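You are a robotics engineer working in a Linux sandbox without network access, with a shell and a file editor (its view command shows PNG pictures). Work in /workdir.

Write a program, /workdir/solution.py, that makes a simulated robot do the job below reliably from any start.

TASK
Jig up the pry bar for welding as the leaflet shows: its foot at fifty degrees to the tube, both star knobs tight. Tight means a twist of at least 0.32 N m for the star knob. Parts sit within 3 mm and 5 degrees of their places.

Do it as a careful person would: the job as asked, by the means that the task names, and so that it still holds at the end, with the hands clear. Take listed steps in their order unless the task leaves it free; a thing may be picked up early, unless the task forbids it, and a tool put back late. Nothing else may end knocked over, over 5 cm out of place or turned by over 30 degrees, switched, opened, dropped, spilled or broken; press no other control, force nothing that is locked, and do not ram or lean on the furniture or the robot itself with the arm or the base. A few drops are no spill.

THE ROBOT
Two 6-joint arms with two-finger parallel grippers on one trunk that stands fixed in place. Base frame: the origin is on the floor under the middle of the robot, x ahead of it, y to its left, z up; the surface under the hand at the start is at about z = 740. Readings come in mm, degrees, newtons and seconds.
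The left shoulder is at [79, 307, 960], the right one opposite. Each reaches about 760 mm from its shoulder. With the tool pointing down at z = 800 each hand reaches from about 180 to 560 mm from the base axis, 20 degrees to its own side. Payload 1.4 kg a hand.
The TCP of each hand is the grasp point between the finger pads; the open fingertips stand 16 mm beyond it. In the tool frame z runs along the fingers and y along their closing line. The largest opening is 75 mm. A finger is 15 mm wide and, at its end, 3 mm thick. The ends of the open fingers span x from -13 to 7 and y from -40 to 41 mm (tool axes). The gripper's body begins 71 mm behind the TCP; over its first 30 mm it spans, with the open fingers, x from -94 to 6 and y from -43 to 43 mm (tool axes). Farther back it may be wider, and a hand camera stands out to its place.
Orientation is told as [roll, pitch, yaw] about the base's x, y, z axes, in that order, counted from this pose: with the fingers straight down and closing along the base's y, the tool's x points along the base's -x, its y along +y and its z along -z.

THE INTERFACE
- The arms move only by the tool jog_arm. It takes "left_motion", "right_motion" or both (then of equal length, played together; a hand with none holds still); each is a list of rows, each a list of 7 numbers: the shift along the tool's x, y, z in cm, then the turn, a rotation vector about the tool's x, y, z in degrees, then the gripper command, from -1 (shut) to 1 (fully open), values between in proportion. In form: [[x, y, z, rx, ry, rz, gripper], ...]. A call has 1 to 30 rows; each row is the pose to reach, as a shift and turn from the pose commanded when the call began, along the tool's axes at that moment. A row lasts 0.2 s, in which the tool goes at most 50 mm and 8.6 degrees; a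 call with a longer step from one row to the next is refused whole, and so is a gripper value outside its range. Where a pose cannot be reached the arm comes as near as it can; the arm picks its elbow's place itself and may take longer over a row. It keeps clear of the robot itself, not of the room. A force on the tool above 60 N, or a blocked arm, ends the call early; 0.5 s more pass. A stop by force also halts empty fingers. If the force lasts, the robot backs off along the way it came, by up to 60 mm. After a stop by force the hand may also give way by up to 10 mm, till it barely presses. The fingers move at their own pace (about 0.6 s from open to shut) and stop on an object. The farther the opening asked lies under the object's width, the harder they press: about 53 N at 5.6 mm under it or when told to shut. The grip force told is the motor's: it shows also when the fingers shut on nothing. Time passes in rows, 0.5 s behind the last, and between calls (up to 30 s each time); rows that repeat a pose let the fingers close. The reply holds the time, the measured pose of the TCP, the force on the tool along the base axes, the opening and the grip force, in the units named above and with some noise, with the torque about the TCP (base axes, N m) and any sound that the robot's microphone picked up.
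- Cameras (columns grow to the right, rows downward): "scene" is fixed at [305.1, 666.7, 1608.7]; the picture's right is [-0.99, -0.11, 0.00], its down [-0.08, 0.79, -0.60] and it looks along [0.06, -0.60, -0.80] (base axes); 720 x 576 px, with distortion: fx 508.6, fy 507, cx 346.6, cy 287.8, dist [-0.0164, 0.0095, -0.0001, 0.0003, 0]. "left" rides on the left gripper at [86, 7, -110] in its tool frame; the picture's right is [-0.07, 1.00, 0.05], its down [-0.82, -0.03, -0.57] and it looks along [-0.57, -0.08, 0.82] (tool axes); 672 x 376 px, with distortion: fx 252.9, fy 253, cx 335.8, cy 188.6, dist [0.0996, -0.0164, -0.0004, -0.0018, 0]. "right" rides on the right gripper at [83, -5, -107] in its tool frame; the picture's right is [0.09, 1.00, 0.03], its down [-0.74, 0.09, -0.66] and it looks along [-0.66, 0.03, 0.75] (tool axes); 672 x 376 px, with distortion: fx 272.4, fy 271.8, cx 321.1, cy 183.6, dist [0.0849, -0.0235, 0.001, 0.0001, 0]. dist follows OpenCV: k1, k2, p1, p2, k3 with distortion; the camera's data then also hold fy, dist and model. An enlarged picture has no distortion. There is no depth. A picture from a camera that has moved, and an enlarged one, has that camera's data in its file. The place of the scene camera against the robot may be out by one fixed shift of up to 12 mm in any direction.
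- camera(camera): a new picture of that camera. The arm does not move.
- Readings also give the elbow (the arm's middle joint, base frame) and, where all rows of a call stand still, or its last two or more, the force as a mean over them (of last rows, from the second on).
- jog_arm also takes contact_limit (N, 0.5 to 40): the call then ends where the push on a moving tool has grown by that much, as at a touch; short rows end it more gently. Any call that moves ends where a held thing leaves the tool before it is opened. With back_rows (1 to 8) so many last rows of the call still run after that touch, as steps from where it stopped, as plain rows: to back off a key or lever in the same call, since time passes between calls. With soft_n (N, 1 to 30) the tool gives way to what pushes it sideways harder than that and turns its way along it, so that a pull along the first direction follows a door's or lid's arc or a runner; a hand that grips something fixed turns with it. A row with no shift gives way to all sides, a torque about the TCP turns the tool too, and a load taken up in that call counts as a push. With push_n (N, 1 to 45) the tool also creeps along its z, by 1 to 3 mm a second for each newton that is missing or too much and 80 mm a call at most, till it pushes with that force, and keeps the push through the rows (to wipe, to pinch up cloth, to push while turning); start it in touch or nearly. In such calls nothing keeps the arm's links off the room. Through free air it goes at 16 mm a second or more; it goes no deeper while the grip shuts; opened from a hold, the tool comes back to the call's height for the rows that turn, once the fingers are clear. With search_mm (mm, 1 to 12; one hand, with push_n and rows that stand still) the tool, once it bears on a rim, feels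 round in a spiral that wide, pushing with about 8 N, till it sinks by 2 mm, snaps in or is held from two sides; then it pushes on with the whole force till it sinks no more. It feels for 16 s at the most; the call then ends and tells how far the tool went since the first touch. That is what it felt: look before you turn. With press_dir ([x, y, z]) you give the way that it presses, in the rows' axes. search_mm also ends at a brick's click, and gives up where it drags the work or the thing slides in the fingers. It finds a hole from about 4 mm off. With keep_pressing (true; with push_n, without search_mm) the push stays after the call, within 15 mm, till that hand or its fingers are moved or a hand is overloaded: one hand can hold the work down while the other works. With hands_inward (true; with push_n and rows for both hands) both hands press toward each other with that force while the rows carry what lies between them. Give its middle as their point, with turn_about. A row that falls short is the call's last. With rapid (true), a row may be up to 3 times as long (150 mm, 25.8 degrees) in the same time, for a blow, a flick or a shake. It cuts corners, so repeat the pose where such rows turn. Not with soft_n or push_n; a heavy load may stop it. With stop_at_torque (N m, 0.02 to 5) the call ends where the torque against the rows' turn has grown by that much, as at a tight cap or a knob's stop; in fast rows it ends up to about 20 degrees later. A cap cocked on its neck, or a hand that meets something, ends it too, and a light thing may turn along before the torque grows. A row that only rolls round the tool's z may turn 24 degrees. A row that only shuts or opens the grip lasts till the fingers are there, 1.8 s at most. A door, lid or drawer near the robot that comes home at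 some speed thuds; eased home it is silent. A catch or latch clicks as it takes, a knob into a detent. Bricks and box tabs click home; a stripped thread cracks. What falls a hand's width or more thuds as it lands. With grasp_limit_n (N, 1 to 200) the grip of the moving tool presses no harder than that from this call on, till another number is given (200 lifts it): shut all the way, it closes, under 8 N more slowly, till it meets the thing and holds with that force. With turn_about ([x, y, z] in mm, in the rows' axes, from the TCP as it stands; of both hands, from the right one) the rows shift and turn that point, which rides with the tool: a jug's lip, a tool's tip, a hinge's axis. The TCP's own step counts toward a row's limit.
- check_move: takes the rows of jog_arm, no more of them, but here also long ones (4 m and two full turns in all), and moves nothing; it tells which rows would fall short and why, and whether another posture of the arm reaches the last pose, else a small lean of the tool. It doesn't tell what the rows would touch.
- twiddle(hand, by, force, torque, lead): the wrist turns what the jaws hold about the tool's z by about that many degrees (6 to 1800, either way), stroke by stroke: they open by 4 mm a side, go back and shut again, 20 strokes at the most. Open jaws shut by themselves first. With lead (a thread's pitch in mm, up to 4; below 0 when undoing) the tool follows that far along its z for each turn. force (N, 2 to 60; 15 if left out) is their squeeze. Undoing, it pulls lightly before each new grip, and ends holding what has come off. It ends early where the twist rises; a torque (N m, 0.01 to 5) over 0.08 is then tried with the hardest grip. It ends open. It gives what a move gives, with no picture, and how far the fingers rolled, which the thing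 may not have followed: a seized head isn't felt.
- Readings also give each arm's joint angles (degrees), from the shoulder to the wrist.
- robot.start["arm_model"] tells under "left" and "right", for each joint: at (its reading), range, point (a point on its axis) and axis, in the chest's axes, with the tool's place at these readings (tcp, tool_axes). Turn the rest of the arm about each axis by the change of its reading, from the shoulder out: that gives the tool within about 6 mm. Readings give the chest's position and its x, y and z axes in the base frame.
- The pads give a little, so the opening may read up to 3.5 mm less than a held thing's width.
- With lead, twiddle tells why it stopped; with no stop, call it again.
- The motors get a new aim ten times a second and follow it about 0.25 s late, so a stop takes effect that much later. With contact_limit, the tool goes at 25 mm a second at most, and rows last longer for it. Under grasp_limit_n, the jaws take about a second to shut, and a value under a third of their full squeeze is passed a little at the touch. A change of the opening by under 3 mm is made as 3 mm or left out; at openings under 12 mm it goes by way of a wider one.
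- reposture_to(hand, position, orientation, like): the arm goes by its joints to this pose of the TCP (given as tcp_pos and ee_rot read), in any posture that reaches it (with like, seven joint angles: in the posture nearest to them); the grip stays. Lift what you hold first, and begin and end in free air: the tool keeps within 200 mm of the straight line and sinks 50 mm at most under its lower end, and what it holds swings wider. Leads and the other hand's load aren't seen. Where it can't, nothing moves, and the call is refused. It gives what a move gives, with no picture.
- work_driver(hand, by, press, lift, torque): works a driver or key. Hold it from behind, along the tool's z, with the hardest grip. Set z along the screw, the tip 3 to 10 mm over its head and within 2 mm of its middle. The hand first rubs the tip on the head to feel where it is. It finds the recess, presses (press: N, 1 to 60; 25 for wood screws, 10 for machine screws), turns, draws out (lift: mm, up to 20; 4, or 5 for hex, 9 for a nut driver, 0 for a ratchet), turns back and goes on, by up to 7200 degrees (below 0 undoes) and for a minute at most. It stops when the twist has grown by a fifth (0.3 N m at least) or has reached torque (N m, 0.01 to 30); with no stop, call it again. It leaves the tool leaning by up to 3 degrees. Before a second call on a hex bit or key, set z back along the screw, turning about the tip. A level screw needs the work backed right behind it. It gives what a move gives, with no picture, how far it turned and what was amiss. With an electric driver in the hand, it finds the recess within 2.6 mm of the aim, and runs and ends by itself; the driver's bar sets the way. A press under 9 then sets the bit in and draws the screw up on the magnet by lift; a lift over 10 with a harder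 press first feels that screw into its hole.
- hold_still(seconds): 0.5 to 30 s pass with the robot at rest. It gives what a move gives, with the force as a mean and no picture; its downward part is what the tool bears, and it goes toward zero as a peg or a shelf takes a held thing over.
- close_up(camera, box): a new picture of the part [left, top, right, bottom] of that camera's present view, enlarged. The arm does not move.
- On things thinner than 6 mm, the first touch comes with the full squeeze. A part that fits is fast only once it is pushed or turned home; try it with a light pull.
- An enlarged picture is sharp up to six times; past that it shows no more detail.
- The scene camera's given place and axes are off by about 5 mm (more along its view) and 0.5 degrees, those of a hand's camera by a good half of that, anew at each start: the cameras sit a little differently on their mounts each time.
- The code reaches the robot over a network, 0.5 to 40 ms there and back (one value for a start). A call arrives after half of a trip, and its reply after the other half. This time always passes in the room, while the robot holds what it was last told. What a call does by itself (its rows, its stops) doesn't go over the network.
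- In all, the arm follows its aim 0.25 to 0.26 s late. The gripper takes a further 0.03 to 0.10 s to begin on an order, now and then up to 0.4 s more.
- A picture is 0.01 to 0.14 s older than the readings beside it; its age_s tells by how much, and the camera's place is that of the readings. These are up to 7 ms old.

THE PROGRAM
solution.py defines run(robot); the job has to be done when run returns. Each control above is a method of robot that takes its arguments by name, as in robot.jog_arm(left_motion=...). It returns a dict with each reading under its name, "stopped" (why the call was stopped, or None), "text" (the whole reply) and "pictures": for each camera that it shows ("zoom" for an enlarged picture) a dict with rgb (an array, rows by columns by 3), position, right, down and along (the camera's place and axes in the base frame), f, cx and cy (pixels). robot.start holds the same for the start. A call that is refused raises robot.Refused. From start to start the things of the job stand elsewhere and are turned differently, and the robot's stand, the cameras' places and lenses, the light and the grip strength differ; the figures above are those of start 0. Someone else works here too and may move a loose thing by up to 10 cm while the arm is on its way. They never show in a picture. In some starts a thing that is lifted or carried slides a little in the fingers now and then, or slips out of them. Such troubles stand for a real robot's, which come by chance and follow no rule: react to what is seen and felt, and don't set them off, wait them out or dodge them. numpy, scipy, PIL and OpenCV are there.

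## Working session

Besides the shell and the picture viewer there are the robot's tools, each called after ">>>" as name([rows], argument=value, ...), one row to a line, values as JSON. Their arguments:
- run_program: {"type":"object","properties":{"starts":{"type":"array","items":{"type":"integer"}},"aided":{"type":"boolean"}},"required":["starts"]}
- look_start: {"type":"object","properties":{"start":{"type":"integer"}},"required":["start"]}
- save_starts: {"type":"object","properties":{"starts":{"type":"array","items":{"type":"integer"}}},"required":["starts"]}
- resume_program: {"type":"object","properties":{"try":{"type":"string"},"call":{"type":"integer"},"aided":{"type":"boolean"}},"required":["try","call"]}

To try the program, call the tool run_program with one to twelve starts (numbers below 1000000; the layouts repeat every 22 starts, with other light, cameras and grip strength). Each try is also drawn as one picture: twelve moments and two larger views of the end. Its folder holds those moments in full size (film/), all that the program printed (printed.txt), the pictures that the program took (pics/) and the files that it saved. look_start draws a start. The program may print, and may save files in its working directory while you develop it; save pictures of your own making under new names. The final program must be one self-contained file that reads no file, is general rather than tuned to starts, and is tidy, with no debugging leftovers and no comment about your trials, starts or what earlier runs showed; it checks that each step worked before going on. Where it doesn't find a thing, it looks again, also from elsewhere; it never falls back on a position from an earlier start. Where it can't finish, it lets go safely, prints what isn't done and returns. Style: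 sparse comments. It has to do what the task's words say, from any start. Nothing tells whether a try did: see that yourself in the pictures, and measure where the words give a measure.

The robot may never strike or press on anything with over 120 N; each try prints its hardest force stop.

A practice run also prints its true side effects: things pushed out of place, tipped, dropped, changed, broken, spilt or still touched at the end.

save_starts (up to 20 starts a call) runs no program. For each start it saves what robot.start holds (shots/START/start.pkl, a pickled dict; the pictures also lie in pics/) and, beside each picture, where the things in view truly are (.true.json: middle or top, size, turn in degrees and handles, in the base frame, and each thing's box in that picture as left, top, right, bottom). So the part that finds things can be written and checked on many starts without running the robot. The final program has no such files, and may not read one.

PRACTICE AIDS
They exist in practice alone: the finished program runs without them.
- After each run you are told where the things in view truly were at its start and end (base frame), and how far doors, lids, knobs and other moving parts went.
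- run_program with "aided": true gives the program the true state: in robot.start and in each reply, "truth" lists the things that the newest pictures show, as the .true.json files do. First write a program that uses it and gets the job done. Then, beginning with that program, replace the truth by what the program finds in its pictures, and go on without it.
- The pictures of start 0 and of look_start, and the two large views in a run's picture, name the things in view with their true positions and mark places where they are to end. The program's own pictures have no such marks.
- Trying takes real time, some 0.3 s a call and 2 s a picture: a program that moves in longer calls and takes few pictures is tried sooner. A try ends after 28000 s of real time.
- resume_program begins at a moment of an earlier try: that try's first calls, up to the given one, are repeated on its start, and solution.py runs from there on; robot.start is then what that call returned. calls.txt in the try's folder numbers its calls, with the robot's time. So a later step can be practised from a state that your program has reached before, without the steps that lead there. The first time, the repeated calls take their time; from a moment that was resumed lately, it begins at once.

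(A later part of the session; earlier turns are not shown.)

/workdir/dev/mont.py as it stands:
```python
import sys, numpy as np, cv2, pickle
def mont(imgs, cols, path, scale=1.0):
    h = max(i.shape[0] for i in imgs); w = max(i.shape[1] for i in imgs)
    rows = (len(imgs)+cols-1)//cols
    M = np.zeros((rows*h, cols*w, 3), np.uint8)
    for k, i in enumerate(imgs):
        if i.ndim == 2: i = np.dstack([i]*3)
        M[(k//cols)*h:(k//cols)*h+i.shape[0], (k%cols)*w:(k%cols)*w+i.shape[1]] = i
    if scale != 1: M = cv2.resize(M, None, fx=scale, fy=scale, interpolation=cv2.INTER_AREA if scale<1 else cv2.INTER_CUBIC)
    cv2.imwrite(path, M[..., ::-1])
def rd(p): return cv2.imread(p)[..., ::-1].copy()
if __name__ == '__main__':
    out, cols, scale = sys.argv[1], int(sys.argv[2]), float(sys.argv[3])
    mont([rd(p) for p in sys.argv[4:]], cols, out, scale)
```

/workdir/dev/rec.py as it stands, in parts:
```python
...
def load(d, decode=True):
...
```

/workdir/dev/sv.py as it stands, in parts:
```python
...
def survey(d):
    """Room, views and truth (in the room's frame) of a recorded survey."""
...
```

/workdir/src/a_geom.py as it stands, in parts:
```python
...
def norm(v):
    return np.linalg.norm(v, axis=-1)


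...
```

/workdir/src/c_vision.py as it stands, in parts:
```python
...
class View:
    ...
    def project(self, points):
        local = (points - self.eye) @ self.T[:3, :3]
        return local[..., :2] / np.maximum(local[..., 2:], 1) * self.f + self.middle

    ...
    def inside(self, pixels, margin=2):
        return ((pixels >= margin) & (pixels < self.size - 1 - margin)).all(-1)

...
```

```bash
cd /workdir && cat src/e_room.py; cat dev/lib.py dev/rec.py dev/sv.py; cat solution.py
```

```text
# -------------------------------------------------------------------- room

BENCH_GUESS = 740.0
AREA = np.array([(150.0, -580), (800, 790)])
WORK_RADIUS = 655.0
FINGER_SKIN = np.vstack([Body.of(FINGER[0]).skin(3.5), Body.of(*FINGER[1:]).skin(7)])
PALM_SKIN = PALM.skin(11)
LINK_SKINS = [link.skin(28) for link in LINKS]


def jaw_points(width):
    finger = FINGER_SKIN + Y * width / 2
    return np.vstack([finger, finger * (1, -1, 1), PALM_SKIN])


class Room:
    """The two arms, the cameras, and all that is known to stand on the bench."""

    def __init__(self, robot):
        self.robot, self.rng = robot, np.random.default_rng(0)
        self.arms = [Arm(robot, "left"), Arm(robot, "right")]
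        picture = robot.start["pictures"]["scene"]
        self.scene = View(picture, camera_pose(picture), None)
        self.bench = BENCH_GUESS
        self.plate, self.fixtures, self.parts = None, [], []
        for arm in self.arms:
            arm.fitting_points = arm.fittings.skin(11)
            arm.outline = (jaws(OPEN) + arm.fittings).skin(18)
        spots = at_height(self.rng.normal((470, 120), (100, 190), (250, 2)), self.bench)
        self.berths = {arm: self.choose_berth(arm, spots) for arm in self.arms}

    def other(self, arm):
        return self.arms[arm is self.arms[0]]

    def standing(self, *left_out):
        """The solids of everything on the bench."""
        left_out += tuple(arm.load for arm in self.arms)
        return Body(s for thing in self.fixtures + self.parts if thing not in left_out for s in thing.body.solids)

    def in_the_way_of(self, arm):
        other = self.other(arm)
        carried = other.load.shape.body.moved(other.tool @ other.grip) if other.load else Body()
        return self.standing() + other.body() + carried + TRUNK

    def elbow_room(self, points):
        """How far points lie inside the space that is free of walls: round the robot, and round the jig."""
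        xy, side = points[..., :2], self.scene.eye[1]
        own = np.min([xy[..., 1] - min(-440, side), max(440, side) - xy[..., 1], 480 - xy[..., 0]], 0)
        return np.maximum(own, WORK_RADIUS - norm(xy - self.plate.T[:2, 3])) if self.plate else own

    def clearance(self, arm, q, obstacles, floor=None, limit=40.0):
        """How far the arm and its load stay from everything, itself included, in each of these postures."""
        q = np.reshape(q, (-1, 6))
        frames = arm.foot(arm.error) @ np.array(link_frames(0 * X, q + arm.flex(q, arm.error)))
        outline = np.vstack([arm.outline, apply(arm.grip, arm.load.shape.skin)]) if arm.load else arm.outline
        hand = apply(frames[-1], outline)
        points = np.concatenate([hand] + [apply(frames[i], LINK_SKINS[i]) for i in (2, 3)], 1)
        gaps = [obstacles.distance(points, limit).min(1), self.elbow_room(points).min(1) + 25,
                points[..., 2].min(1) - (self.bench if floor is None else floor)]
        far_out = hand[:, norm(outline + TOOL) > 80]
        gaps += [LINKS[i].distance(apply(inv(frames[i]), far_out), limit).min(1) + 15 for i in range(3)]
        return np.min(gaps, 0)

    def travel(self, arm, goal, margin=25.0):
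        """Takes the arm to a posture along a path that touches nothing."""
        obstacles, start = self.in_the_way_of(arm), arm.q
        ends = arm.tool_at(np.array([start, goal]))
        snug = np.minimum(self.clearance(arm, [start, goal], obstacles), margin)
        known = {}

        def free(a, b):
            key = a.tobytes() + b.tobytes()
            if key not in known:
                q = np.linspace(a, b, 3 + int(np.abs(b - a) @ (6, 6, 5, 3, 3, 2) / 25))
                distance, angle = gap(ends[:, None], arm.tool_at(q)[None])
                need = np.minimum(snug[:, None] - 3 + 0.12 * distance + 0.1 * angle, margin).min(0)
                known[key] = (self.clearance(arm, q, obstacles) >= need).all()
            return known[key]

        def raised(q, T, height):
            up, spare = arm.joints(shifted(T, height * Z))
            return up if spare > 1 else np.clip(q - (0, height / 7, 0, 0, 0, 0), LOW + 2, HIGH - 2)

        def routes():
            yield [goal]
            for height in (50, 110, 180):
                yield [raised(start, ends[0], height), raised(goal, ends[1], height), goal]
            for attempt in range(150):
                share = self.rng.uniform(0, 1, 6)
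                via = start + share * (goal - start) + (0, -20, 5, 0, 0, 0) + self.rng.normal(0, 8 + attempt / 5, 6)
                heights = self.rng.choice([0, 50, 110], 2)
                yield [raised(start, ends[0], heights[0]), np.clip(via, np.maximum(LOW, (-999, -999, 25, -999, -999, -999)) + 4, HIGH - 4),
                       raised(goal, ends[1], heights[1]), goal]

        for route in routes():
            if all(free(a, b) for a, b in zip([start] + route, route)):
                return arm.move(route)
        raise Trouble(f"the {arm.side} arm finds no free path")

    def choose_berth(self, arm, spots):
        """A posture clear of the work that hides few of these spots from the scene camera."""
        q = self.rng.uniform((0, -65, 85, 10, 0, -60), (135, 20, 160, 82, 0, 60), (400, 6)) * (arm.sign, 1, 1, 1, 1, 1)
        hand = apply(arm.tool_at(q), arm.outline)
        compact = (norm((hand - arm.base)[..., :2]).max(1) < 400) & (hand[..., 0].max(1) < 330)
        q = q[compact & (self.clearance(arm, q, TRUNK, self.bench + 130) > 35)][:60]
        return min(q, key=lambda a: arm.body(a).hides(spots, self.scene.eye, -15).mean() + abs(a[0] - 60 * arm.sign) / 3000)

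    def park(self, arm):
        if np.abs(arm.q - self.berths[arm]).max() > 3:
            self.travel(arm, self.berths[arm])

    def picture(self, arm, frame):
        """A close-up by an arm's camera, or by the scene camera if no arm is given."""
        reply = self.robot.close_up(camera=arm.side if arm else "scene", box=[float(v) for v in np.ravel(frame)])
        if arm:
            arm.read_picture(reply["pictures"]["zoom"])
        robot_body = sum((a.body(fittings=a is not arm) for a in self.arms), TRUNK)
        return View(reply["pictures"]["zoom"], self.camera(arm).T, robot_body)

    def camera(self, arm):
        if arm is None:
            return self.scene
        arm.lens.T = arm.tool @ arm.mount()
        return arm.lens

    def picture_of(self, arm, points, border=8.0):
        """A close-up of these points with a border in mm, or None if the camera does not face them."""
        lens = self.camera(arm)
        pixels = lens.project(points)
        border = border * lens.f / norm(points - lens.eye).min() + 3
        low, high = np.clip([pixels.min(0) - border, pixels.max(0) + border], 0, lens.size)
        if (high - low).min() < border:
            return None
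        half = lens.size / 2 * max(((high - low) / lens.size).max(), 1 / 7)
        middle = np.clip((low + high) / 2, half, lens.size - half)
        return self.picture(arm, [middle - half, middle + half])

    def viewpoints(self, arm, target, distance, slant, count=1500, above=17.0):
        """Postures in which the hand's camera sees the target over its fingers."""
        angles = self.rng.uniform((-180, 180 - slant[1], -180), (180, 180 - slant[0], 180), (count, 3))
        R = Rotation.from_euler("ZYZ", angles, degrees=True).as_matrix()
        cameras = pose(target - R[..., 2] * self.rng.uniform(*distance, (count, 1)), R @ rot(-above * X))
        q, margin = arm.joints(cameras @ inv(arm.mount()))
        return q[margin > 5], cameras[margin > 5, :3, 3]

    def go_to_first(self, arm, postures, floor):
        """Goes to the first of these postures that is free and can be reached."""
        obstacles = self.in_the_way_of(arm)
        free = (q for q in postures[:150] if self.clearance(arm, q, obstacles, floor)[0] > 30)
        for q in itertools.islice(free, 3):
            try:
                self.travel(arm, q)
                return True
            except Trouble:
                continue
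        return False

    def find_plate(self):
        """Finds the plate in the scene camera, and levels the room's frame on it."""
        height = BENCH_GUESS + PLATE_TOP
        for xs, ys in (((270, 720), (-220, 470)), ((180, 760), (-450, 200)), ((180, 760), (0, 700))):
            view = self.picture_of(None, box(xs, ys, [height]))
            guesses = plate_guesses(view, height) if view else []
            if not len(guesses):
                continue
            rough = seek_plate(view, guesses, 1.0, self.rng)
            view = self.picture_of(None, apply(rough.T, MARK_POINTS)) or view
            fit = Fit([Plate(rough.T, 1.0)], [view], spread=(20, 5), reaches=(6, 3, 1.5))
            if fit.found[0] > 500:
                scale = (view.eye[2] - height) / (view.eye[2] - fit.T[2, 3])
                seen = pose(view.eye + (fit.T[:3, 3] - view.eye) * scale, fit.T[:3, :3])
                level = pose(seen[:3, 3]) @ spin(heading(seen[:3, 0]))
                self.scene.T = level @ inv(seen) @ self.scene.T
                self.plate = Plate(level, scale)
                self.fixtures.append(self.plate)
                return
        raise Trouble("the jig plate is not to be seen")

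    def find_leaflet(self):
        view = self.picture(None, [(0, 0), self.scene.size])
        light = view.smooth(1.5).min(2)
        paper = (light > 0.72 * np.percentile(lookup(light, view.project(
            self.rng.uniform((650, -150, self.bench), (900, 400, self.bench + 200), (2000, 3)))), 90)).astype(np.float32)
        paper = cv2.blur(paper, (5, 5))
        shape = leaflet_shape()
        up = unit(shape.corners.max(0) * (1, 0, 1))

        def border(inset):
            path = [(150, 224 - inset), (inset, 224 - inset), (inset, inset - 224), (150, inset - 224)]
            return along([a * up + y * Y for a, y in path], 14)[0]

        inner, outer = border(7), border(-12)

        def score(poses):
            a, b = view.project(apply(poses, inner)), view.project(apply(poses, outer))
            return lookup(paper, a).mean(1) - (lookup(paper, b) + 0.3 * ~view.inside(b)).mean(1)

        places = self.rng.uniform((480, -200, self.bench), (900, 450, self.bench), (12000, 3))
        guesses = pose(places) @ spin(self.rng.uniform(-45, 45, len(places)))
        stages = [(60, 60, (10, 10, 0), (0, 0, 3)), (10, 100, (4, 4, 0), (0, 0, 1.2))]
        self.fixtures.append(Thing("leaflet", shape, climb(score, guesses, 0 * X, stages, self.rng)[0][0]))

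    def sight_plate(self, arm, lost=False):
        """Looks at the plate through the hand's camera and improves the arm's model by it."""
        plate = self.plate
        view = self.picture_of(arm, apply(plate.T, MARK_POINTS * plate.scale), 40 if lost else 5)
        if view is None:
            return None
        if lost:
            turns, shifts = self.rng.normal(0, 3.2, (6000, 3)), self.rng.normal(0, 8, (6000, 3))
            share = self.rng.uniform(0, 1.5, (6000, 1))
            guesses = shifted(turned(plate.T, turns * share, arm.tool[:3, 3]), shifts * share)
            fit = seek_plate(view, guesses, plate.scale, self.rng)
            fit.motion = fit.T @ inv(plate.T)
        else:
            fit = Fit([plate], [view], self.standing(), (3, 1), (3, 1.5, 1))
        if fit.found[0] < (300 if lost else 80) or fit.support < 0.45:
            return None
        arm.note(view, fit)
        return fit

    def learn_arms(self):
        """Looks at the plate from several sides to learn each arm's errors and the plate's size."""
        origin, factors = self.plate.T[:3, 3], []
        for arm in self.arms:
            tried, fingers = [], []
            while len(arm.sightings) < 8 and len(tried) < 16:
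                q, _ = self.viewpoints(arm, origin, (230, 400), (5, 50), 4000, 12)
                q = q[np.abs(q[:, 4]) < 55]
                novelty = norm((q[:, None] - tried) * (2, 1, 1, 1, 1.5, 0.6)).min(1) if tried else -norm(q[:, 4:])
                order = np.argsort(-novelty)
                reached = self.go_to_first(arm, q[order], self.bench + 75)
                tried.append(arm.q if reached else q[order[0]])
                if reached and self.sight_plate(arm, lost=True):
                    if len(fingers) < 3:
                        fingers.append(self.picture_of(arm, apply(arm.tool, box((-30, 6), (-48, 48), (-12, 16))), 4))
                        arm.note_fingers(fingers)
                    factor = arm.calibrate(origin, 0.015)
            if len(arm.sightings) < 4:
                raise Trouble(f"the {arm.side} hand's camera does not find the plate")
            factors.append(factor)
            self.park(arm)
        return factors

    def rescale(self, factor):
        origin = self.plate.T[:3, 3]

        def grown(T):
            return pose(origin + (T[:3, 3] - origin) * factor, T[:3, :3])

        self.scene.T = grown(self.scene.T)
        self.plate = self.fixtures[0] = Plate(self.plate.T, self.plate.scale * factor)
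        self.bench = origin[2] - PLATE_TOP * self.plate.scale
        for arm in self.arms:
            arm.sightings = [(q, inv(grown(inv(seen))), *rest) for q, seen, *rest in arm.sightings]
            arm.calibrate(origin)
import os; os.environ.setdefault('OMP_NUM_THREADS','1'); os.environ.setdefault('OPENBLAS_NUM_THREADS','1')
import sys,glob,pickle,time; sys.path.insert(0,'/workdir/dev')
for _f in sorted(glob.glob('/workdir/src/*.py')): exec(compile(open(_f).read(),_f,'exec'))
from rec import load,rdir
from mont import mont,rd
from truth import truth
np.set_printoptions(precision=2,suppress=True,linewidth=200)
import pickle, time, os, numpy as np, cv2
class Rec:
    """Wraps the robot and appends every call with its reply to rec.pkl (pictures as png)."""
    def __init__(s, robot):
        s._r=robot; s.start=robot.start; s.Refused=robot.Refused; s._f=open('rec.pkl','wb'); s.n=0; s.real=0
        s._put('start',{},robot.start)
    def _put(s,name,kw,r):
        if isinstance(r,dict):
            r=dict(r); r['pictures']={k:dict(p,rgb=cv2.imencode('.png',p['rgb'])[1]) for k,p in r.get('pictures',{}).items()}
        pickle.dump((name,kw,r),s._f); s._f.flush()
    def __getattr__(s,name):
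        fn=getattr(s._r,name)
        def call(**kw):
            s.n+=1; t=time.time()
            try: r=fn(**kw)
            except s.Refused as e:
                s._put(name,kw,'REFUSED '+str(e)); raise
            s.real+=time.time()-t
            s._put(name,kw,r); s.last=r; return r
        return call
def load(d, decode=True):
    out=[]
    with open(os.path.join(d,'rec.pkl'),'rb') as f:
        while True:
            try: name,kw,r=pickle.load(f)
            except (EOFError,pickle.UnpicklingError): break
            if decode and isinstance(r,dict):
                for p in r['pictures'].values(): p['rgb']=cv2.imdecode(p['rgb'],1)
            out.append((name,kw,r))
    return out
def rdir(n):
    import glob
    return glob.glob('/workdir/runs/%03d_*'%int(n))[0]
class End(BaseException): pass
class Replay:
    """Feeds a recording back to the program; ends where the program asks for something else."""
    class Refused(Exception): pass
    def __init__(s,d,stop=10**9,strict=True):
        s.L=load(d,False); s.n=0; s.stop=stop; s.strict=strict; s.start=s._get(0); s.real=0
    def _get(s,i):
        r=s.L[i][2]
        if isinstance(r,str): raise s.Refused(r)
        s.last=dict(r,pictures={k:dict(p,rgb=cv2.imdecode(p['rgb'],1)) for k,p in r['pictures'].items()}); return s.last
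    def __getattr__(s,name):
        def call(**kw):
            if s.n+1>=min(len(s.L),s.stop+1): raise End('end at %d'%s.n)
            n,k,_=s.L[s.n+1]
            same=n==name and k.keys()==kw.keys() and all(k[a]==kw[a] if isinstance(k[a],str) else (not s.strict or np.shape(k[a])==np.shape(kw[a]) and np.allclose(k[a],kw[a],atol=8 if a=='box' else .3)) for a in k)
            if not same: raise End('diverged at %d: %s %s'%(s.n+1,name,n))
            s.n+=1; return s._get(s.n)
        return call
from lib import *
from rec import *
class Stub: pass
def survey(d):
    """Room, views and truth (in the room's frame) of a recorded survey."""
    D=pickle.load(open(d+'/survey.pkl','rb')); L=load(d,False); r=Stub(); r.start=dict(L[0][2],pictures={k:dict(p,rgb=cv2.imdecode(p['rgb'],1)) for k,p in L[0][2]['pictures'].items()})
    R=Room(r); R.scene.T=D['scene']; R.plate=Plate(*D['plate']); R.fixtures=[R.plate,Thing('leaflet',leaflet_shape(),D['leaflet'])]; R.bench=R.plate.T[2,3]-PLATE_TOP*R.plate.scale
    for a,s in zip(R.arms,D['arms']): a.error=s['error']; a.sightings=s['sightings']
    V=[]
    for v in D['views']:
        for a,q,w in zip(R.arms,v['qs'],v['ws']): a.q,a.width=q,w
        arm={a.side:a for a in R.arms}.get(v['side'])
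        w=View(dict(v,rgb=cv2.imdecode(v['png'],1)),R.camera(arm).T,sum((a.body(fittings=a is not arm) for a in R.arms),TRUNK)); w.tag=v['tag']; w.arm=arm; V.append(w)
        if arm: w.q,w.width=arm.q,arm.width
    fs=[]
    for a in R.arms:
        a.note_fingers([v for v in V if v.tag=='finger' and v.arm is a and v.width>70]); a.error*=0; a.calibrate(R.plate.T[:3,3],.015); fs.append(a.calibrate(R.plate.T[:3,3],.015))
    R.fs=np.array(fs)*R.plate.scale*400; R.rescale(np.mean(fs))
    for v in V: v.T=v.arm.tool_at(v.q)@v.arm.mount() if v.arm else R.scene.T
    T=[]
    for _,_,r in L[::-1]:
        for t in r.get('truth',[]):
            if not any(o['name']==t['name'] and norm(np.subtract(o['centre'],t['centre']))<12 for o in T): T.append(dict(t))
    pl=[t for t in T if t['name']=='jig plate'][0]; s=pl['size'][0]/400
    M=R.plate.T@inv(pose(np.add(pl['centre'],[0,0,-18*s]))@spin(pl['yaw']))
    K={'stop pin':'pin','tube saddle':'saddle','clamp strap':'strap','copper chill block':'chill','angle block':'block','handle tube':'tube','steel sleeve':'sleeve','forged bar foot':'foot','star knob':'knob'}
    for t in T: t['c']=apply(M,t['centre']); t['kind']=K.get(t['name'],t['name'])
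    R.true_scale=s
    return R,V,T
def draw(im,v,thing,col=(255,0,255),T=None):
    T=thing.T if T is None else T; i,_=thing.shape.visible(apply(inv(T),v.eye)); s=thing.shape
    a=v.project(apply(T,s.points[i]-s.tangents[i]*s.lengths[i,None]*.3)); b=v.project(apply(T,s.points[i]+s.tangents[i]*s.lengths[i,None]*.3))
    for p,q in zip(a,b):
        if np.abs(p).max()<3000: cv2.line(im,tuple(int(x*16) for x in p),tuple(int(x*16) for x in q),col,1,cv2.LINE_AA,4)
    return im
def drawbody(im,v,body,col=(0,255,255)):
    for c,_ in body.solids:
        if ((c-v.eye)@v.T[:3,2]).min()>5: cv2.polylines(im,[cv2.convexHull((v.project(c)*16).astype(np.int32))],True,col,1,cv2.LINE_AA,4)
    return im
exec(open('/workdir/dev/lib.py').read())
from rec import Rec
def run(robot):
    robot=Rec(robot); log=open('log.txt','w',buffering=1); t0=time.time(); c0=time.process_time()
    def say(*a): print('%4d %4d %4d'%(time.time()-t0,time.process_time()-c0,robot.n),*a,file=log)
    R=Room(robot); out=[]
    pic=R.picture
    def picture(arm,frame):
        v=pic(arm,frame); out.append(dict(tag=tag,side=arm.side if arm else None,qs=[a.q for a in R.arms],ws=[a.width for a in R.arms],T=v.T,f=v.f,cx=v.middle[0]+.5,cy=v.middle[1]+.5,png=cv2.imencode('.png',v.rgb)[1])); return v
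    R.picture=picture
    for a in R.arms: R.park(a)
    tag='plate'; R.find_plate(); tag='leaflet'; R.find_leaflet(); say('plate',R.plate.scale)
    tag='cal'; f=R.learn_arms(); say('factors',f,np.array(f)*R.plate.scale*400); R.rescale(np.mean(f))
    for a in R.arms: say(a.error)
    tag='scene'
    for x in (150,475):
        for y in (-580,-237,105,447): R.picture_of(None,box((x,x+325),(y,y+343),[R.bench+20]),0)
    tag='text'; R.picture_of(None,R.fixtures[1].body.solids[0][0])
    for a in R.arms:
        spots=[(300,330),(330,600),(560,580),(560,330),(330,100),(450,450)] if a.side=='left' else [(300,-420),(580,-400),(580,-130),(540,60),(300,-130),(450,-260)]
        for k,s in enumerate(spots):
            q,_=R.viewpoints(a,at_height(s,R.bench),(300,340),(15,35) if k<5 else (35,45))
            if not R.go_to_first(a,q[np.argsort(np.abs(q[:,4])+np.abs(q[:,5]-(0 if k<5 else 80))*.5)],R.bench+75): say('no view',s); continue
            tag='full'; R.picture(a,[0,0,672,376]); tag='tile'; R.picture(a,[0,0,346,194]); R.picture(a,[326,0,672,194])
            if k in (1,2,3):
                tag='finger'
                if k>1: a.send([a.aim]*3,(0,0,40,20)[k])
                R.picture_of(a,apply(a.tool,box((-30,6),(-48,48),(-11,16))),3)
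                a.opening=75
        R.park(a)
    say('done')
    pickle.dump(dict(views=out,scene=R.scene.T,plate=(R.plate.T,R.plate.scale),leaflet=R.fixtures[1].T,arms=[dict(error=a.error,sightings=a.sightings) for a in R.arms]),open('survey.pkl','wb'))
```

View /workdir/start0/pics/000_scene.png

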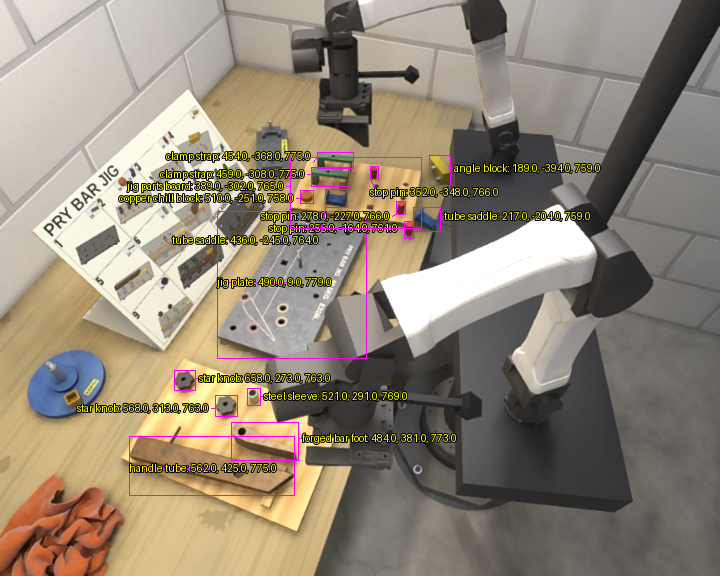

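```bash
cd /workdir && cat dev/dims.py dev/mock.py dev/mont.py dev/truth.py; nproc; free -g; ls runs; python3 -c "
import json;print(json.dumps(json.load(open('shots/0/pics/000_scene.true.json')))[:3500])"
```

```text
from sv import *
def tune(make,p,insts,sig,rounds=4,spread=(3,5),slack=1.0,first=(4,2,1),kind='x'):
    """make(params, inst)->Shape; insts: dicts with T, views, others."""
    names=list(p); x=np.array([p[n] for n in names],float); x0=x.copy(); sg=np.array([sig.get(n,1.0) for n in names])
    for it in range(rounds):
        cache={}
        def mk(x,I):
            k=(x.tobytes(),round(I.get('w',0)),I.get('scale'))
            if k not in cache: cache[k]=make(dict(zip(names,x)),I)
            return cache[k]
        H=np.diag(sg**-2.); g=-H@(x-x0); res=[]
        for I in insts:
            key=lambda s:np.c_[s.points,3*(s.left+s.right),3*np.abs(s.tangents)]
            S=mk(x,I); th=Thing(kind,S,I['T']); V=I['views']; oth=I.get('others',Body())
            f=Fit([th],V,oth,spread,first if it==0 or I.get('fixed') else (1.5,1),slack); I['fit']=f
            if not I.get('fixed'): I['T']=f.T
            D=[]
            for k in range(len(x)):
                S2=mk(x+.05*np.eye(len(x))[k],I); j=cKDTree(key(S2)).query(key(S))[1]; D.append((S2.points[j]-S.points,S2.inset[j]-S.inset,S2.tangents[j]))
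            n=len(x); m=n+6+3*len(V); A=np.zeros((m,m)); b=np.zeros(m); tree=cKDTree(S.points)
            A[np.arange(n,m),np.arange(n,m)]=np.r_[np.repeat(spread,3),np.full(3*len(V),max(slack,.01))]**-2.
            for v,view in enumerate(V):
                Tv=shifted(f.T,f.shifts[v]); s=th.sight(view,Tv,(oth+view.robot_body).between(f.centre,view.eye,S.radius+15),1.0)
                if not s: continue
                P,Ln,ac,off,st,px=s; mer=st/(1+(off/(.4+.7*px[:,None]))**2)**2; k=np.arange(len(P)),mer.argmax(1); w=mer[k]*Ln/10/((.3*px)**2+.01)
                i=tree.query(apply(inv(Tv),P))[1]; al=ac@Tv[:3,:3]; vi,out=S.visible(apply(inv(Tv),view.eye)); O=np.zeros_like(S.points); O[vi]=out; J=np.zeros((len(P),m))
                for c,(d,di,t) in enumerate(D): J[:,c]=(((d-t*(d*t).sum(1,keepdims=True))[i]-O[i]*di[i,None])*al).sum(1)/.05
                J[:,:n]=np.where(np.abs(J[:,:n])>4,0,J[:,:n])
                J[:,n:n+3]=J[:,n+6+3*v:n+9+3*v]=ac; J[:,n+3:n+6]=np.radians(np.cross(P-f.centre,ac)); A+=J.T@(J*w[:,None]); b+=J.T@(w*off[k]); res.append(np.c_[off[k],w])
            b[n+6:]-=f.shifts.ravel()/max(slack,.01)**2
            if I.get('fixed'): b[n:n+6]-=np.r_[apply(f.motion,f.centre)-f.centre,rotvec(f.motion)]/np.repeat(spread,3)**2
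            K=np.linalg.solve(A[n:,n:],np.c_[A[n:,:n],b[n:]]); H+=A[:n,:n]-A[:n,n:]@K[:,:-1]; g+=b[:n]-A[:n,n:]@K[:,-1]
        x=x+np.linalg.solve(H,g); r=np.vstack(res); sd=np.sqrt(np.diag(np.linalg.inv(H)))
    print(kind,len(insts),'rms %.3f sup %.2f'%(np.sqrt(np.average(r[:,0]**2,weights=r[:,1])),np.mean([I['fit'].support for I in insts])),' '.join('%s=%.2f(%.2f)'%a for a in zip(names,x,sd)))
    return dict(zip(names,x))
from lib import *
class Mock:
    """Kinematic stand-in for the robot (no pictures, no physics)."""
    class Refused(Exception): pass
    def __init__(s,i):
        s.start=pickle.load(open(f'/workdir/shots/{i}/start.pkl','rb')) if isinstance(i,int) else i; s.n=0; s.rows=0
        s.T={d:pose(s.start[d+'_tcp_pos'],Rotation.from_euler('xyz',s.start[d+'_ee_rot'],degrees=True).as_matrix()@np.diag([-1,1,-1.])) for d in ('left','right')}; s.w={'left':75,'right':75}
    def reply(s):
        r=dict(stopped=None,text='',time=s.rows*.2+s.n*.5)
        for d,T in s.T.items():
            r.update({d+'_tcp_pos':T[:3,3],d+'_ee_rot':Rotation.from_matrix(T[:3,:3]@np.diag([-1,1,-1.])).as_euler('xyz',degrees=True),d+'_width':s.w[d],d+'_force':np.zeros(3),d+'_mean force':np.zeros(3),d+'_ft_torque':np.zeros(3),d+'_gripper_force':0})
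        return r
    def jog_arm(s,**k):
        s.n+=1
        for d in s.T:
            if d+'_motion' in k:
                m=np.array(k[d+'_motion']); D=np.concatenate([np.eye(4)[None],pose(m[:,:3]*10,rot(m[:,3:6]))]); a,b=gap(D[:-1],D[1:]); s.rows+=len(m)
                assert len(m)<=30 and a.max()<=50 and b.max()<=8.6,(a.max(),b.max())
                s.T[d]=s.T[d]@D[-1]; s.w[d]=37.5*(m[-1,6]+1)
        return s.reply()
import sys, numpy as np, cv2, pickle
def mont(imgs, cols, path, scale=1.0):
    h = max(i.shape[0] for i in imgs); w = max(i.shape[1] for i in imgs)
    rows = (len(imgs)+cols-1)//cols
    M = np.zeros((rows*h, cols*w, 3), np.uint8)
    for k, i in enumerate(imgs):
        if i.ndim == 2: i = np.dstack([i]*3)
        M[(k//cols)*h:(k//cols)*h+i.shape[0], (k%cols)*w:(k%cols)*w+i.shape[1]] = i
    if scale != 1: M = cv2.resize(M, None, fx=scale, fy=scale, interpolation=cv2.INTER_AREA if scale<1 else cv2.INTER_CUBIC)
    cv2.imwrite(path, M[..., ::-1])
def rd(p): return cv2.imread(p)[..., ::-1].copy()
if __name__ == '__main__':
    out, cols, scale = sys.argv[1], int(sys.argv[2]), float(sys.argv[3])
    mont([rd(p) for p in sys.argv[4:]], cols, out, scale)
import json, glob, os, pickle
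def truth(i):
    out=[]
    for c in ('scene','left','right'):
        p=f'/workdir/shots/{i}/pics/000_{c}.true.json'
        if not os.path.exists(p): continue
        for t in json.load(open(p))['things']:
            if not any(o['name']==t['name'] and o['centre']==t['centre'] for o in out): out.append(t)
    return out
if __name__=='__main__':
    ab={'jig plate':'PL','stop pin':'pin','tube saddle':'sad','clamp strap':'str','copper chill block':'chl','angle block':'ang','handle tube':'tub','steel sleeve':'slv','forged bar foot':'foot','star knob':'knb','jig parts board':'JB','bar parts board':'BB'}
    for i in range(32):
        T=truth(i)
        if not T: continue
        pl=[t for t in T if t['name']=='jig plate'][0]
        z0=pl['foot_top_z'][0]
        print(i,'L',int(pl['size'][0]),'z',int(z0),' '.join('%s(%d,%d,%d y%d%s)'%(ab.get(t['name'],t['name']),*t['centre'][:2],t['centre'][2]-z0,t['yaw'],' T%d'%t['tilt'] if t['tilt'] else '') for t in T if t['name'] not in ('copper chill block','star knob','steel sleeve','jig parts board','bar parts board') or t['tilt']))
2
               total        used        free      shared  buff/cache   available
Mem:               3           0           3           0           0           3
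Swap:              0           0           0
001_start0
004_start1
005_start0
006_start0
006_start13
006_start9
007_start13
007_start2
008_start9
010_start9
013_start12
013_start17
014_start11
014_start13
014_start18
014_start23
014_start6
014_start7
014_start8
014_start9
{"time_s": 0.0, "things": [{"name": "jig plate", "centre": [490.0, 9.0, 779.0], "size": [375.0, 187.0, 79.0], "yaw": 76.0, "tilt": 0, "foot_top_z": [740.0, 819.0], "box": [217, 211, 366, 358]}, {"name": "stop pin", "centre": [278.0, -227.0, 766.0], "size": [19.0, 19.0, 42.0], "yaw": 38.0, "tilt": 0, "foot_top_z": [745.0, 787.0], "box": [396, 201, 405, 214]}, {"name": "stop pin", "centre": [255.0, -164.0, 761.0], "size": [19.0, 19.0, 42.0], "yaw": 89.0, "tilt": 0, "foot_top_z": [740.0, 782.0], "box": [404, 221, 413, 238]}, {"name": "stop pin", "centre": [352.0, -348.0, 766.0], "size": [19.0, 19.0, 42.0], "yaw": -167.0, "tilt": 0, "foot_top_z": [745.0, 787.0], "box": [370, 166, 378, 179]}, {"name": "tube saddle", "centre": [217.0, -204.0, 759.0], "size": [26.0, 52.0, 37.0], "yaw": -104.0, "tilt": 28, "foot_top_z": [730.0, 788.0], "box": [413, 207, 440, 231]}, {"name": "clamp strap", "centre": [459.0, -308.0, 775.0], "size": [21.0, 92.0, 49.0], "yaw": -95.0, "tilt": 0, "foot_top_z": [750.0, 799.0], "box": [311, 167, 349, 186]}, {"name": "tube saddle", "centre": [436.0, -245.0, 764.0], "size": [26.0, 52.0, 37.0], "yaw": 85.0, "tilt": 0, "foot_top_z": [746.0, 783.0], "box": [325, 189, 347, 207]}, {"name": "clamp strap", "centre": [454.0, -368.0, 775.0], "size": [21.0, 92.0, 49.0], "yaw": -95.0, "tilt": 0, "foot_top_z": [750.0, 799.0], "box": [317, 152, 353, 168]}, {"name": "copper chill block", "centre": [510.0, -251.0, 758.0], "size": [30.0, 30.0, 25.0], "yaw": -118.0, "tilt": 0, "foot_top_z": [746.0, 771.0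], "box": [300, 190, 313, 203]}, {"name": "angle block", "centre": [189.0, -394.0, 759.0], "size": [84.0, 38.0, 36.0], "yaw": -65.0, "tilt": 90, "foot_top_z": [740.0, 778.0], "box": [429, 155, 450, 185]}, {"name": "handle tube", "centre": [562.0, 425.0, 775.0], "size": [278.0, 37.0, 19.0], "yaw": 173.0, "tilt": 0, "foot_top_z": [765.0, 784.0], "box": [129, 436, 294, 495]}, {"name": "steel sleeve", "centre": [521.0, 291.0, 769.0], "size": [19.0, 19.0, 32.0], "yaw": -20.0, "tilt": 0, "foot_top_z": [753.0, 785.0], "box": [247, 388, 260, 405]}, {"name": "forged bar foot", "centre": [484.0, 381.0, 773.0], "size": [118.0, 22.0, 41.0], "yaw": 160.0, "tilt": 0, "foot_top_z": [753.0, 794.0], "box": [231, 422, 298, 460]}, {"name": "star knob", "centre": [568.0, 313.0, 763.0], "size": [36.0, 36.0, 20.0], "yaw": 143.0, "tilt": 0, "foot_top_z": [753.0, 772.0], "box": [215, 395, 237, 416]}, {"name": "star knob", "centre": [658.0, 273.0, 763.0], "size": [36.0, 36.0, 20.0], "yaw": -41.0, "tilt": 0, "foot_top_z": [753.0, 772.0], "box": [174, 370, 195, 390]}, {"name": "jig parts board", "centre": [389.0, -302.0, 765.0], "size": [197.0, 300.0, 50.0], "yaw": -95.0, "tilt": 0, "foot_top_z": [740.0, 790.0], "box": [290, 157, 421, 228]}]}
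```

```bash
cd /workdir && cat > dev/cache.py <<'E'
from sv import *
DS=['runs/013_start12','runs/013_start17']+['runs/014_start%d'%i for i in (6,7,8,9,11,13,18,23)]
if __name__=='__main__':
    ims=[]
    for d in DS:
        R,V,T=survey('/workdir/'+d)
        row=[]
        for t in sorted(T,key=lambda t:t['kind']):
            if t['kind'] not in ('pin','saddle','strap','chill','block','sleeve','foot','knob','tube'): continue
            vs=[v for v in V if v.tag=='scene' and v.inside(v.project(t['c']))]
            if not vs: continue
            v=min(vs,key=lambda v:norm(v.project(t['c'])-v.size/2)); p=v.project(t['c']); r=max(max(t['size'])*.62,36)*v.f/norm(t['c']-v.eye)
            row.append(cv2.resize(cv2.getRectSubPix(v.rgb,(int(2*r),int(2*r)),tuple(p)),(120,120),interpolation=cv2.INTER_CUBIC))
        print(d,len(row),[t['name'] for t in T if t['kind']==t['name']])
        ims+=row+[0*row[0]]*(14-len(row))
    mont(ims,14,'/tmp/a.png')
E
cd dev && time python3 cache.py
```

```text
runs/013_start12 14 ['jig plate', 'jig parts board', 'bar parts board', 'stamping jig base', 'leaflet']
runs/013_start17 14 ['jig plate', 'jig parts board', 'leaflet', 'bar parts board']
runs/014_start6 14 ['jig plate', 'jig parts board', 'bar parts board', 'leaflet']
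runs/014_start7 14 ['jig plate', 'jig parts board', 'bar parts board']
runs/014_start8 14 ['jig plate', 'jig parts board', 'leaflet', 'bar parts board']
runs/014_start9 14 ['jig plate', 'jig parts board', 'bar parts board']
runs/014_start11 14 ['jig plate', 'jig parts board', 'stamping jig base', 'leaflet', 'bar parts board', 'blanket']
runs/014_start13 14 ['jig plate', 'jig parts board', 'bar parts board']
runs/014_start18 14 ['jig plate', 'jig parts board', 'stamping jig base', 'bar parts board', 'leaflet']
runs/014_start23 14 ['jig plate', 'jig parts board', 'leaflet', 'stamping jig base', 'bar parts board', 'blanket']
real	0m9.206s
user	0m8.849s
sys	0m0.320s
```

View /tmp/a.png

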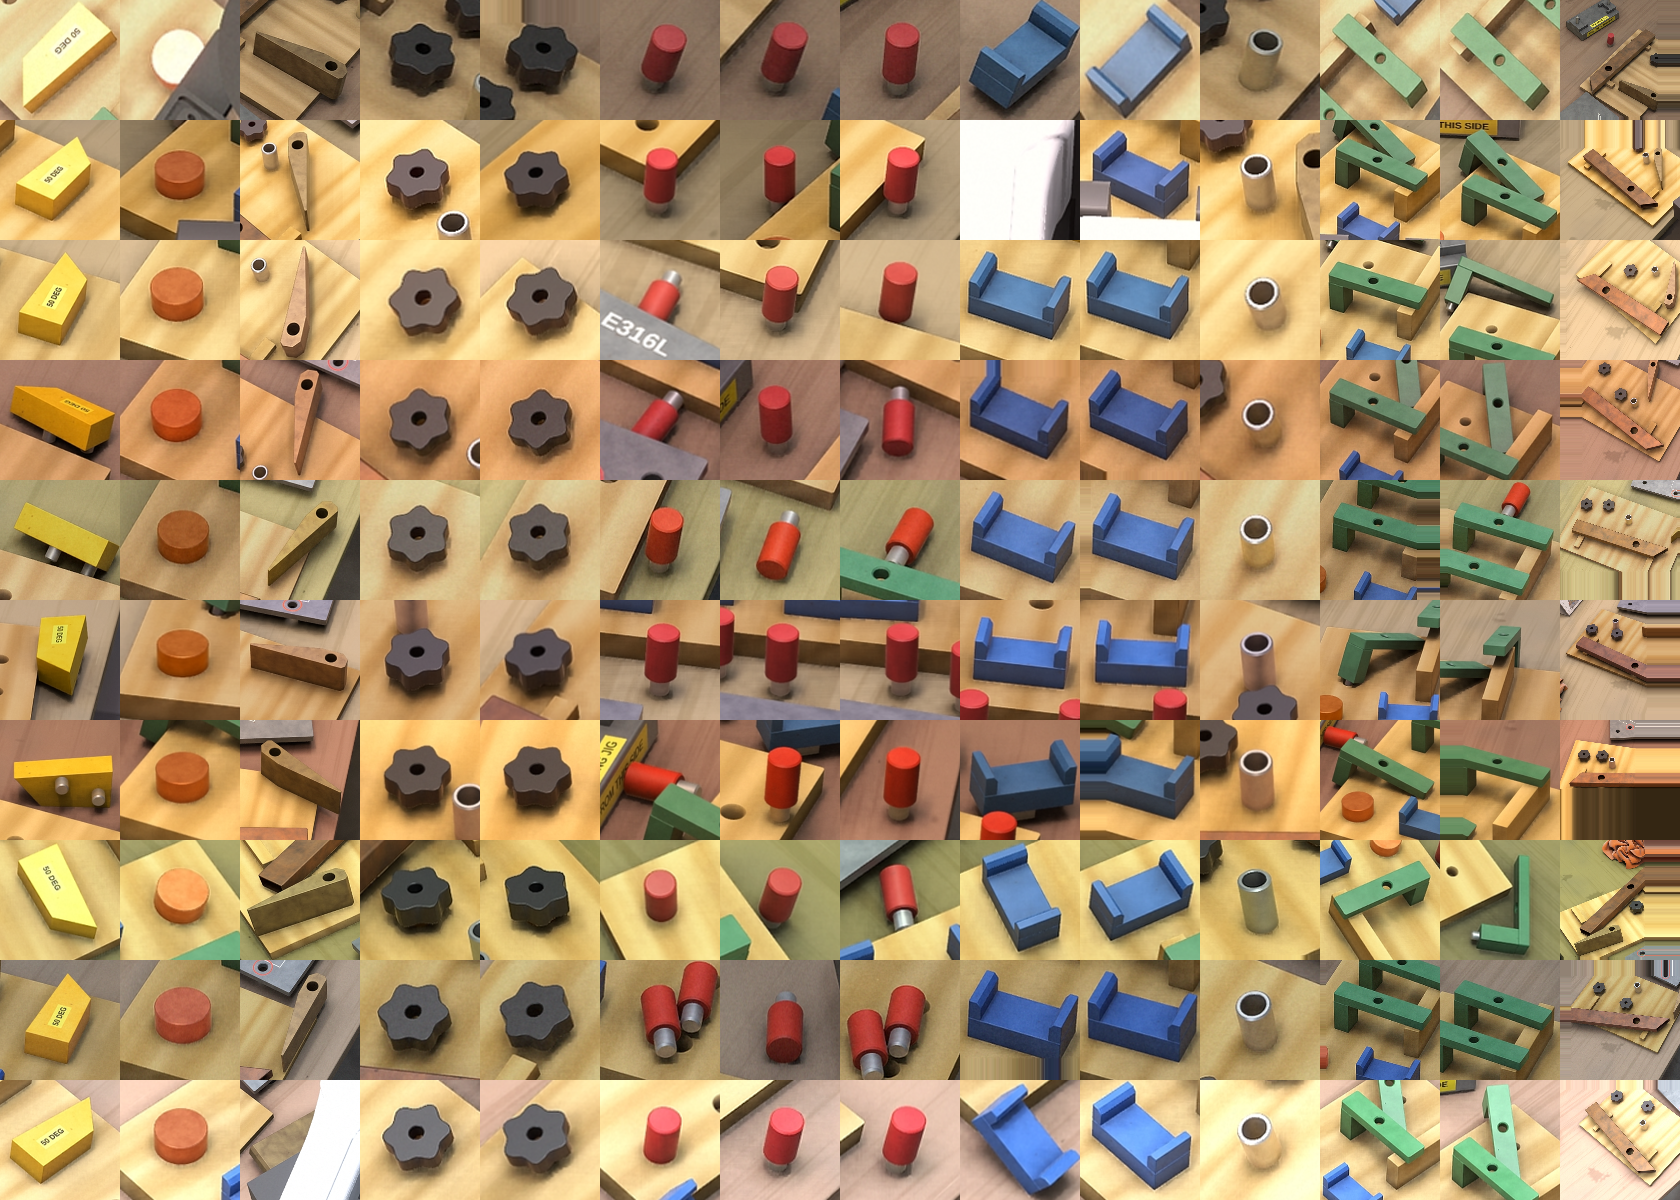

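```bash
cd /workdir/dev && cat > t1.py <<'E'
from cache import *
R,V,T=survey('/workdir/runs/014_start11')
ims=[v.rgb for v in V if v.tag=='full']
mont(ims,3,'/tmp/a.png',.85)
print([(v.tag,v.rgb.shape,round(v.f)) for v in V][:40:3])
E
python3 t1.py; python3 truth.py | head -22
```

```text
[('plate', (579, 720, 3), 1858), ('cal', (378, 672, 3), 394), ('cal', (378, 672, 3), 502), ('cal', (378, 672, 3), 437), ('cal', (378, 672, 3), 387), ('cal', (378, 672, 3), 399), ('cal', (378, 672, 3), 496), ('scene', (579, 720, 3), 3245), ('scene', (579, 720, 3), 3690), ('text', (579, 720, 3), 1928), ('tile', (378, 672, 3), 574), ('tile', (378, 672, 3), 574), ('tile', (378, 672, 3), 575), ('full', (378, 672, 3), 298)]
0 L 375 z 740 PL(490,9,39 y76) pin(278,-227,26 y38) pin(255,-164,21 y89) pin(352,-348,26 y-167) sad(217,-204,19 y-104 T28) str(459,-308,35 y-95) sad(436,-245,24 y85) str(454,-368,35 y-95) ang(189,-394,19 y-65 T90) tub(562,425,35 y173) foot(484,381,33 y160)
1 L 398 z 746 PL(433,182,42 y-79) pin(404,-94,28 y9) pin(341,-161,23 y-157) pin(368,-276,23 y72) sad(335,-74,21 y-77 T28) str(611,-135,37 y-82) sad(572,-76,26 y98) str(670,-185,23 y-116 T23) ang(502,-202,25 y-82) tub(354,560,35 y-169) foot(249,342,31 y-115 T15)
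2 L 386 z 740 PL(406,227,40 y-88) pin(392,-165,26 y83) pin(336,-236,21 y-1) pin(304,-84,21 y147) sad(487,15,13 y-87 T90) str(585,-125,35 y-89) sad(556,-62,25 y85) str(637,-169,14 y-96 T15) ang(440,-268,15 y172 T90) tub(320,619,32 y14) foot(273,492,32 y-37)
3 L 387 z 739 PL(433,184,40 y-98) pin(313,-40,22 y-128) pin(247,-51,22 y-47) pin(237,-242,22 y-161) sad(360,-105,25 y101) str(485,-145,36 y-79) sad(445,-89,25 y101) str(497,-207,36 y-79) ang(382,-215,24 y-79) tub(457,596,32 y-3) foot(338,477,32 y18)
4 L 369 z 750 PL(533,104,39 y-87) pin(322,-174,21 y170) pin(435,-328,21 y11) pin(628,-323,21 y39) sad(470,-161,24 y69) str(545,-262,34 y-115) sad(545,-196,24 y65) str(534,-373,10 y-46 T90) ang(427,-259,23 y-115) tub(579,497,32 y-16) foot(518,450,32 y-8)
5 L 371 z 747 PL(506,42,39 y179) pin(316,-214,21 y-76) pin(377,-114,21 y-148) pin(571,-143,21 y37) sad(308,-322,19 y80) str(569,-284,35 y-99) sad(551,-220,24 y81) str(559,-344,35 y-99) ang(454,-313,23 y-101) tub(587,469,33 y-179) foot(484,373,32 y126)
6 L 386 z 731 PL(492,226,40 y-176) pin(443,104,9 y-167 T90) pin(389,60,21 y-89) pin(480,-154,21 y-77) sad(500,33,25 y103) str(627,-2,35 y-77) sad(584,53,25 y103) str(704,-93,11 y-51 T55) ang(528,-76,24 y-77) tub(384,707,35 y7) foot(301,588,34 y-61)
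7 L 373 z 740 PL(541,54,39 y-94) pin(475,-152,9 y-11 T90) pin(679,-383,21 y89) pin(421,-141,9 y18 T90) sad(476,-211,24 y82) str(577,-287,35 y-98) sad(559,-223,24 y82) str(580,-367,14 y-154 T15) ang(405,-390,16 y-18 T24) tub(541,456,32 y164) foot(516,318,32 y101)
8 L 386 z 744 PL(460,-6,40 y-99) pin(252,-235,21 y118) pin(303,-159,9 y170 T90) pin(455,-490,9 y166 T90) sad(374,-260,25 y-109) str(471,-349,35 y-104) sad(458,-281,25 y76) str(456,-410,35 y-104) ang(311,-442,19 y-25 T47) tub(577,362,34 y170) foot(400,280,33 y53)
9 L 386 z 730 PL(517,119,41 y-89) pin(424,-126,22 y26) pin(483,-119,22 y115) pin(524,-125,22 y-140) sad(469,-192,25 y95) str(608,-282,22 y-27 T23) sad(556,-185,25 y-79) str(565,-324,37 y-176 T17) ang(348,-311,18 y95 T12) tub(518,531,35 y167) foot(429,397,34 y-3)
10 L 388 z 747 PL(525,102,41 y-74) pin(554,-112,22 y-104) pin(469,-279,27 y-169) pin(504,-137,22 y-129) sad(394,-163,20 y2) str(649,-204,36 y-63) sad(594,-161,25 y117) str(677,-261,36 y-63) ang(443,-376,16 y-48 T24) tub(366,471,34 y179) foot(292,310,33 y79)
11 L 399 z 738 PL(466,38,43 y94) pin(569,-404,10 y-111 T90) sad(229,-353,20 y105) str(528,-321,16 y-113 T15) sad(476,-236,26 y66) str(451,-367,37 y-114) ang(312,-396,21 y-1 T90) tub(510,422,35 y1) foot(373,316,35 y137)
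12 L 390 z 739 PL(403,225,41 y-89) pin(286,-116,22 y56) pin(342,-221,22 y180) pin(594,-162,22 y97) sad(288,-236,20 y179) str(270,537,36 y97) sad(307,477,26 y5) str(263,600,36 y97) ang(378,600,25 y97) tub(512,-114,35 y94) foot(394,-66,34 y9)
13 L 384 z 743 PL(497,126,40 y-77) pin(414,-140,26 y-176) pin(701,-190,21 y168) pin(547,-87,9 y159 T90) sad(491,-146,24 y176) str(605,-212,35 y-91) sad(577,-149,24 y89) str(667,-318,10 y5 T90) ang(491,-258,23 y-91) tub(431,498,29 y31 T3) foot(329,373,33 y179)
14 L 380 z 733 PL(515,20,40 y-103) pin(614,-359,9 y79 T90) pin(481,-198,9 y176 T90) pin(320,-415,21 y98) sad(445,-469,13 y-82 T90) str(498,-339,35 y-103) sad(484,-272,24 y77) str(484,-399,35 y-103) ang(378,-362,23 y-103) tub(593,406,34 y-168) foot(498,328,33 y169)
15 L 413 z 734 PL(532,15,43 y80) pin(291,-196,41 y47) pin(270,-332,41 y38) pin(332,-156,23 y-180) sad(602,-435,21 y-122 T28) str(507,-317,38 y-100) sad(488,-246,27 y80) str(496,-383,38 y-100) ang(379,-349,25 y-100) tub(554,430,32 y18) foot(445,323,34 y162)
16 L 399 z 740 PL(535,84,42 y-103) pin(289,-321,22 y178) pin(352,-125,22 y-11) pin(301,-254,22 y-162) sad(316,-179,20 y-163) str(472,-193,37 y-13) sad(402,-208,26 y167) str(535,-208,37 y-13) ang(496,-319,25 y-13) tub(611,494,35 y160) foot(483,399,34 y60)
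17 L 371 z 749 PL(458,80,39 y-85) pin(348,-185,21 y171) pin(676,-238,21 y-61) pin(371,-341,21 y97) sad(460,-137,13 y-67 T90) str(587,-251,34 y-79) sad(548,-197,24 y101) str(648,-302,14 y-93 T15) ang(488,-318,23 y-79) tub(360,467,34 y-176) foot(319,363,33 y141)
18 L 414 z 745 PL(529,26,43 y-122) pin(282,-168,28 y0 T90) pin(187,-393,10 y-9 T90) pin(260,-188,28 y165 T90) sad(345,-202,27 y-116) str(431,-312,38 y-120) sad(428,-241,27 y-114) str(403,-372,38 y-122) ang(296,-312,25 y-114) tub(724,375,34 y171) foot(537,306,34 y63)
20 L 397 z 734 PL(519,258,41 y180) pin(412,-87,27 y141) pin(405,-8,22 y175) pin(386,-161,22 y82) sad(486,-58,26 y-151) str(652,-46,24 y-94 T26) sad(567,-20,26 y115) str(649,-124,36 y-65) ang(538,-161,25 y-65) tub(503,600,34 y4) foot(455,447,34 y16)
21 L 384 z 733 PL(393,225,40 y-82) pin(445,17,9 y-175 T90) pin(281,-177,21 y151) pin(403,-4,21 y11) sad(405,-57,25 y102) str(531,-94,35 y-78) sad(490,-39,25 y102) str(557,-185,14 y-35 T35) ang(431,-165,24 y-78) tub(357,638,33 y-1) foot(240,506,33 y155)
22 L 375 z 740 PL(490,9,39 y76) pin(278,-227,26 y38) pin(255,-164,21 y89) pin(352,-348,26 y-168) sad(217,-204,19 y-104 T28) str(459,-308,35 y-95) sad(436,-245,24 y85) str(454,-368,35 y-95) ang(189,-390,19 y-66 T90) tub(562,425,35 y173) foot(484,381,33 y160)
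```

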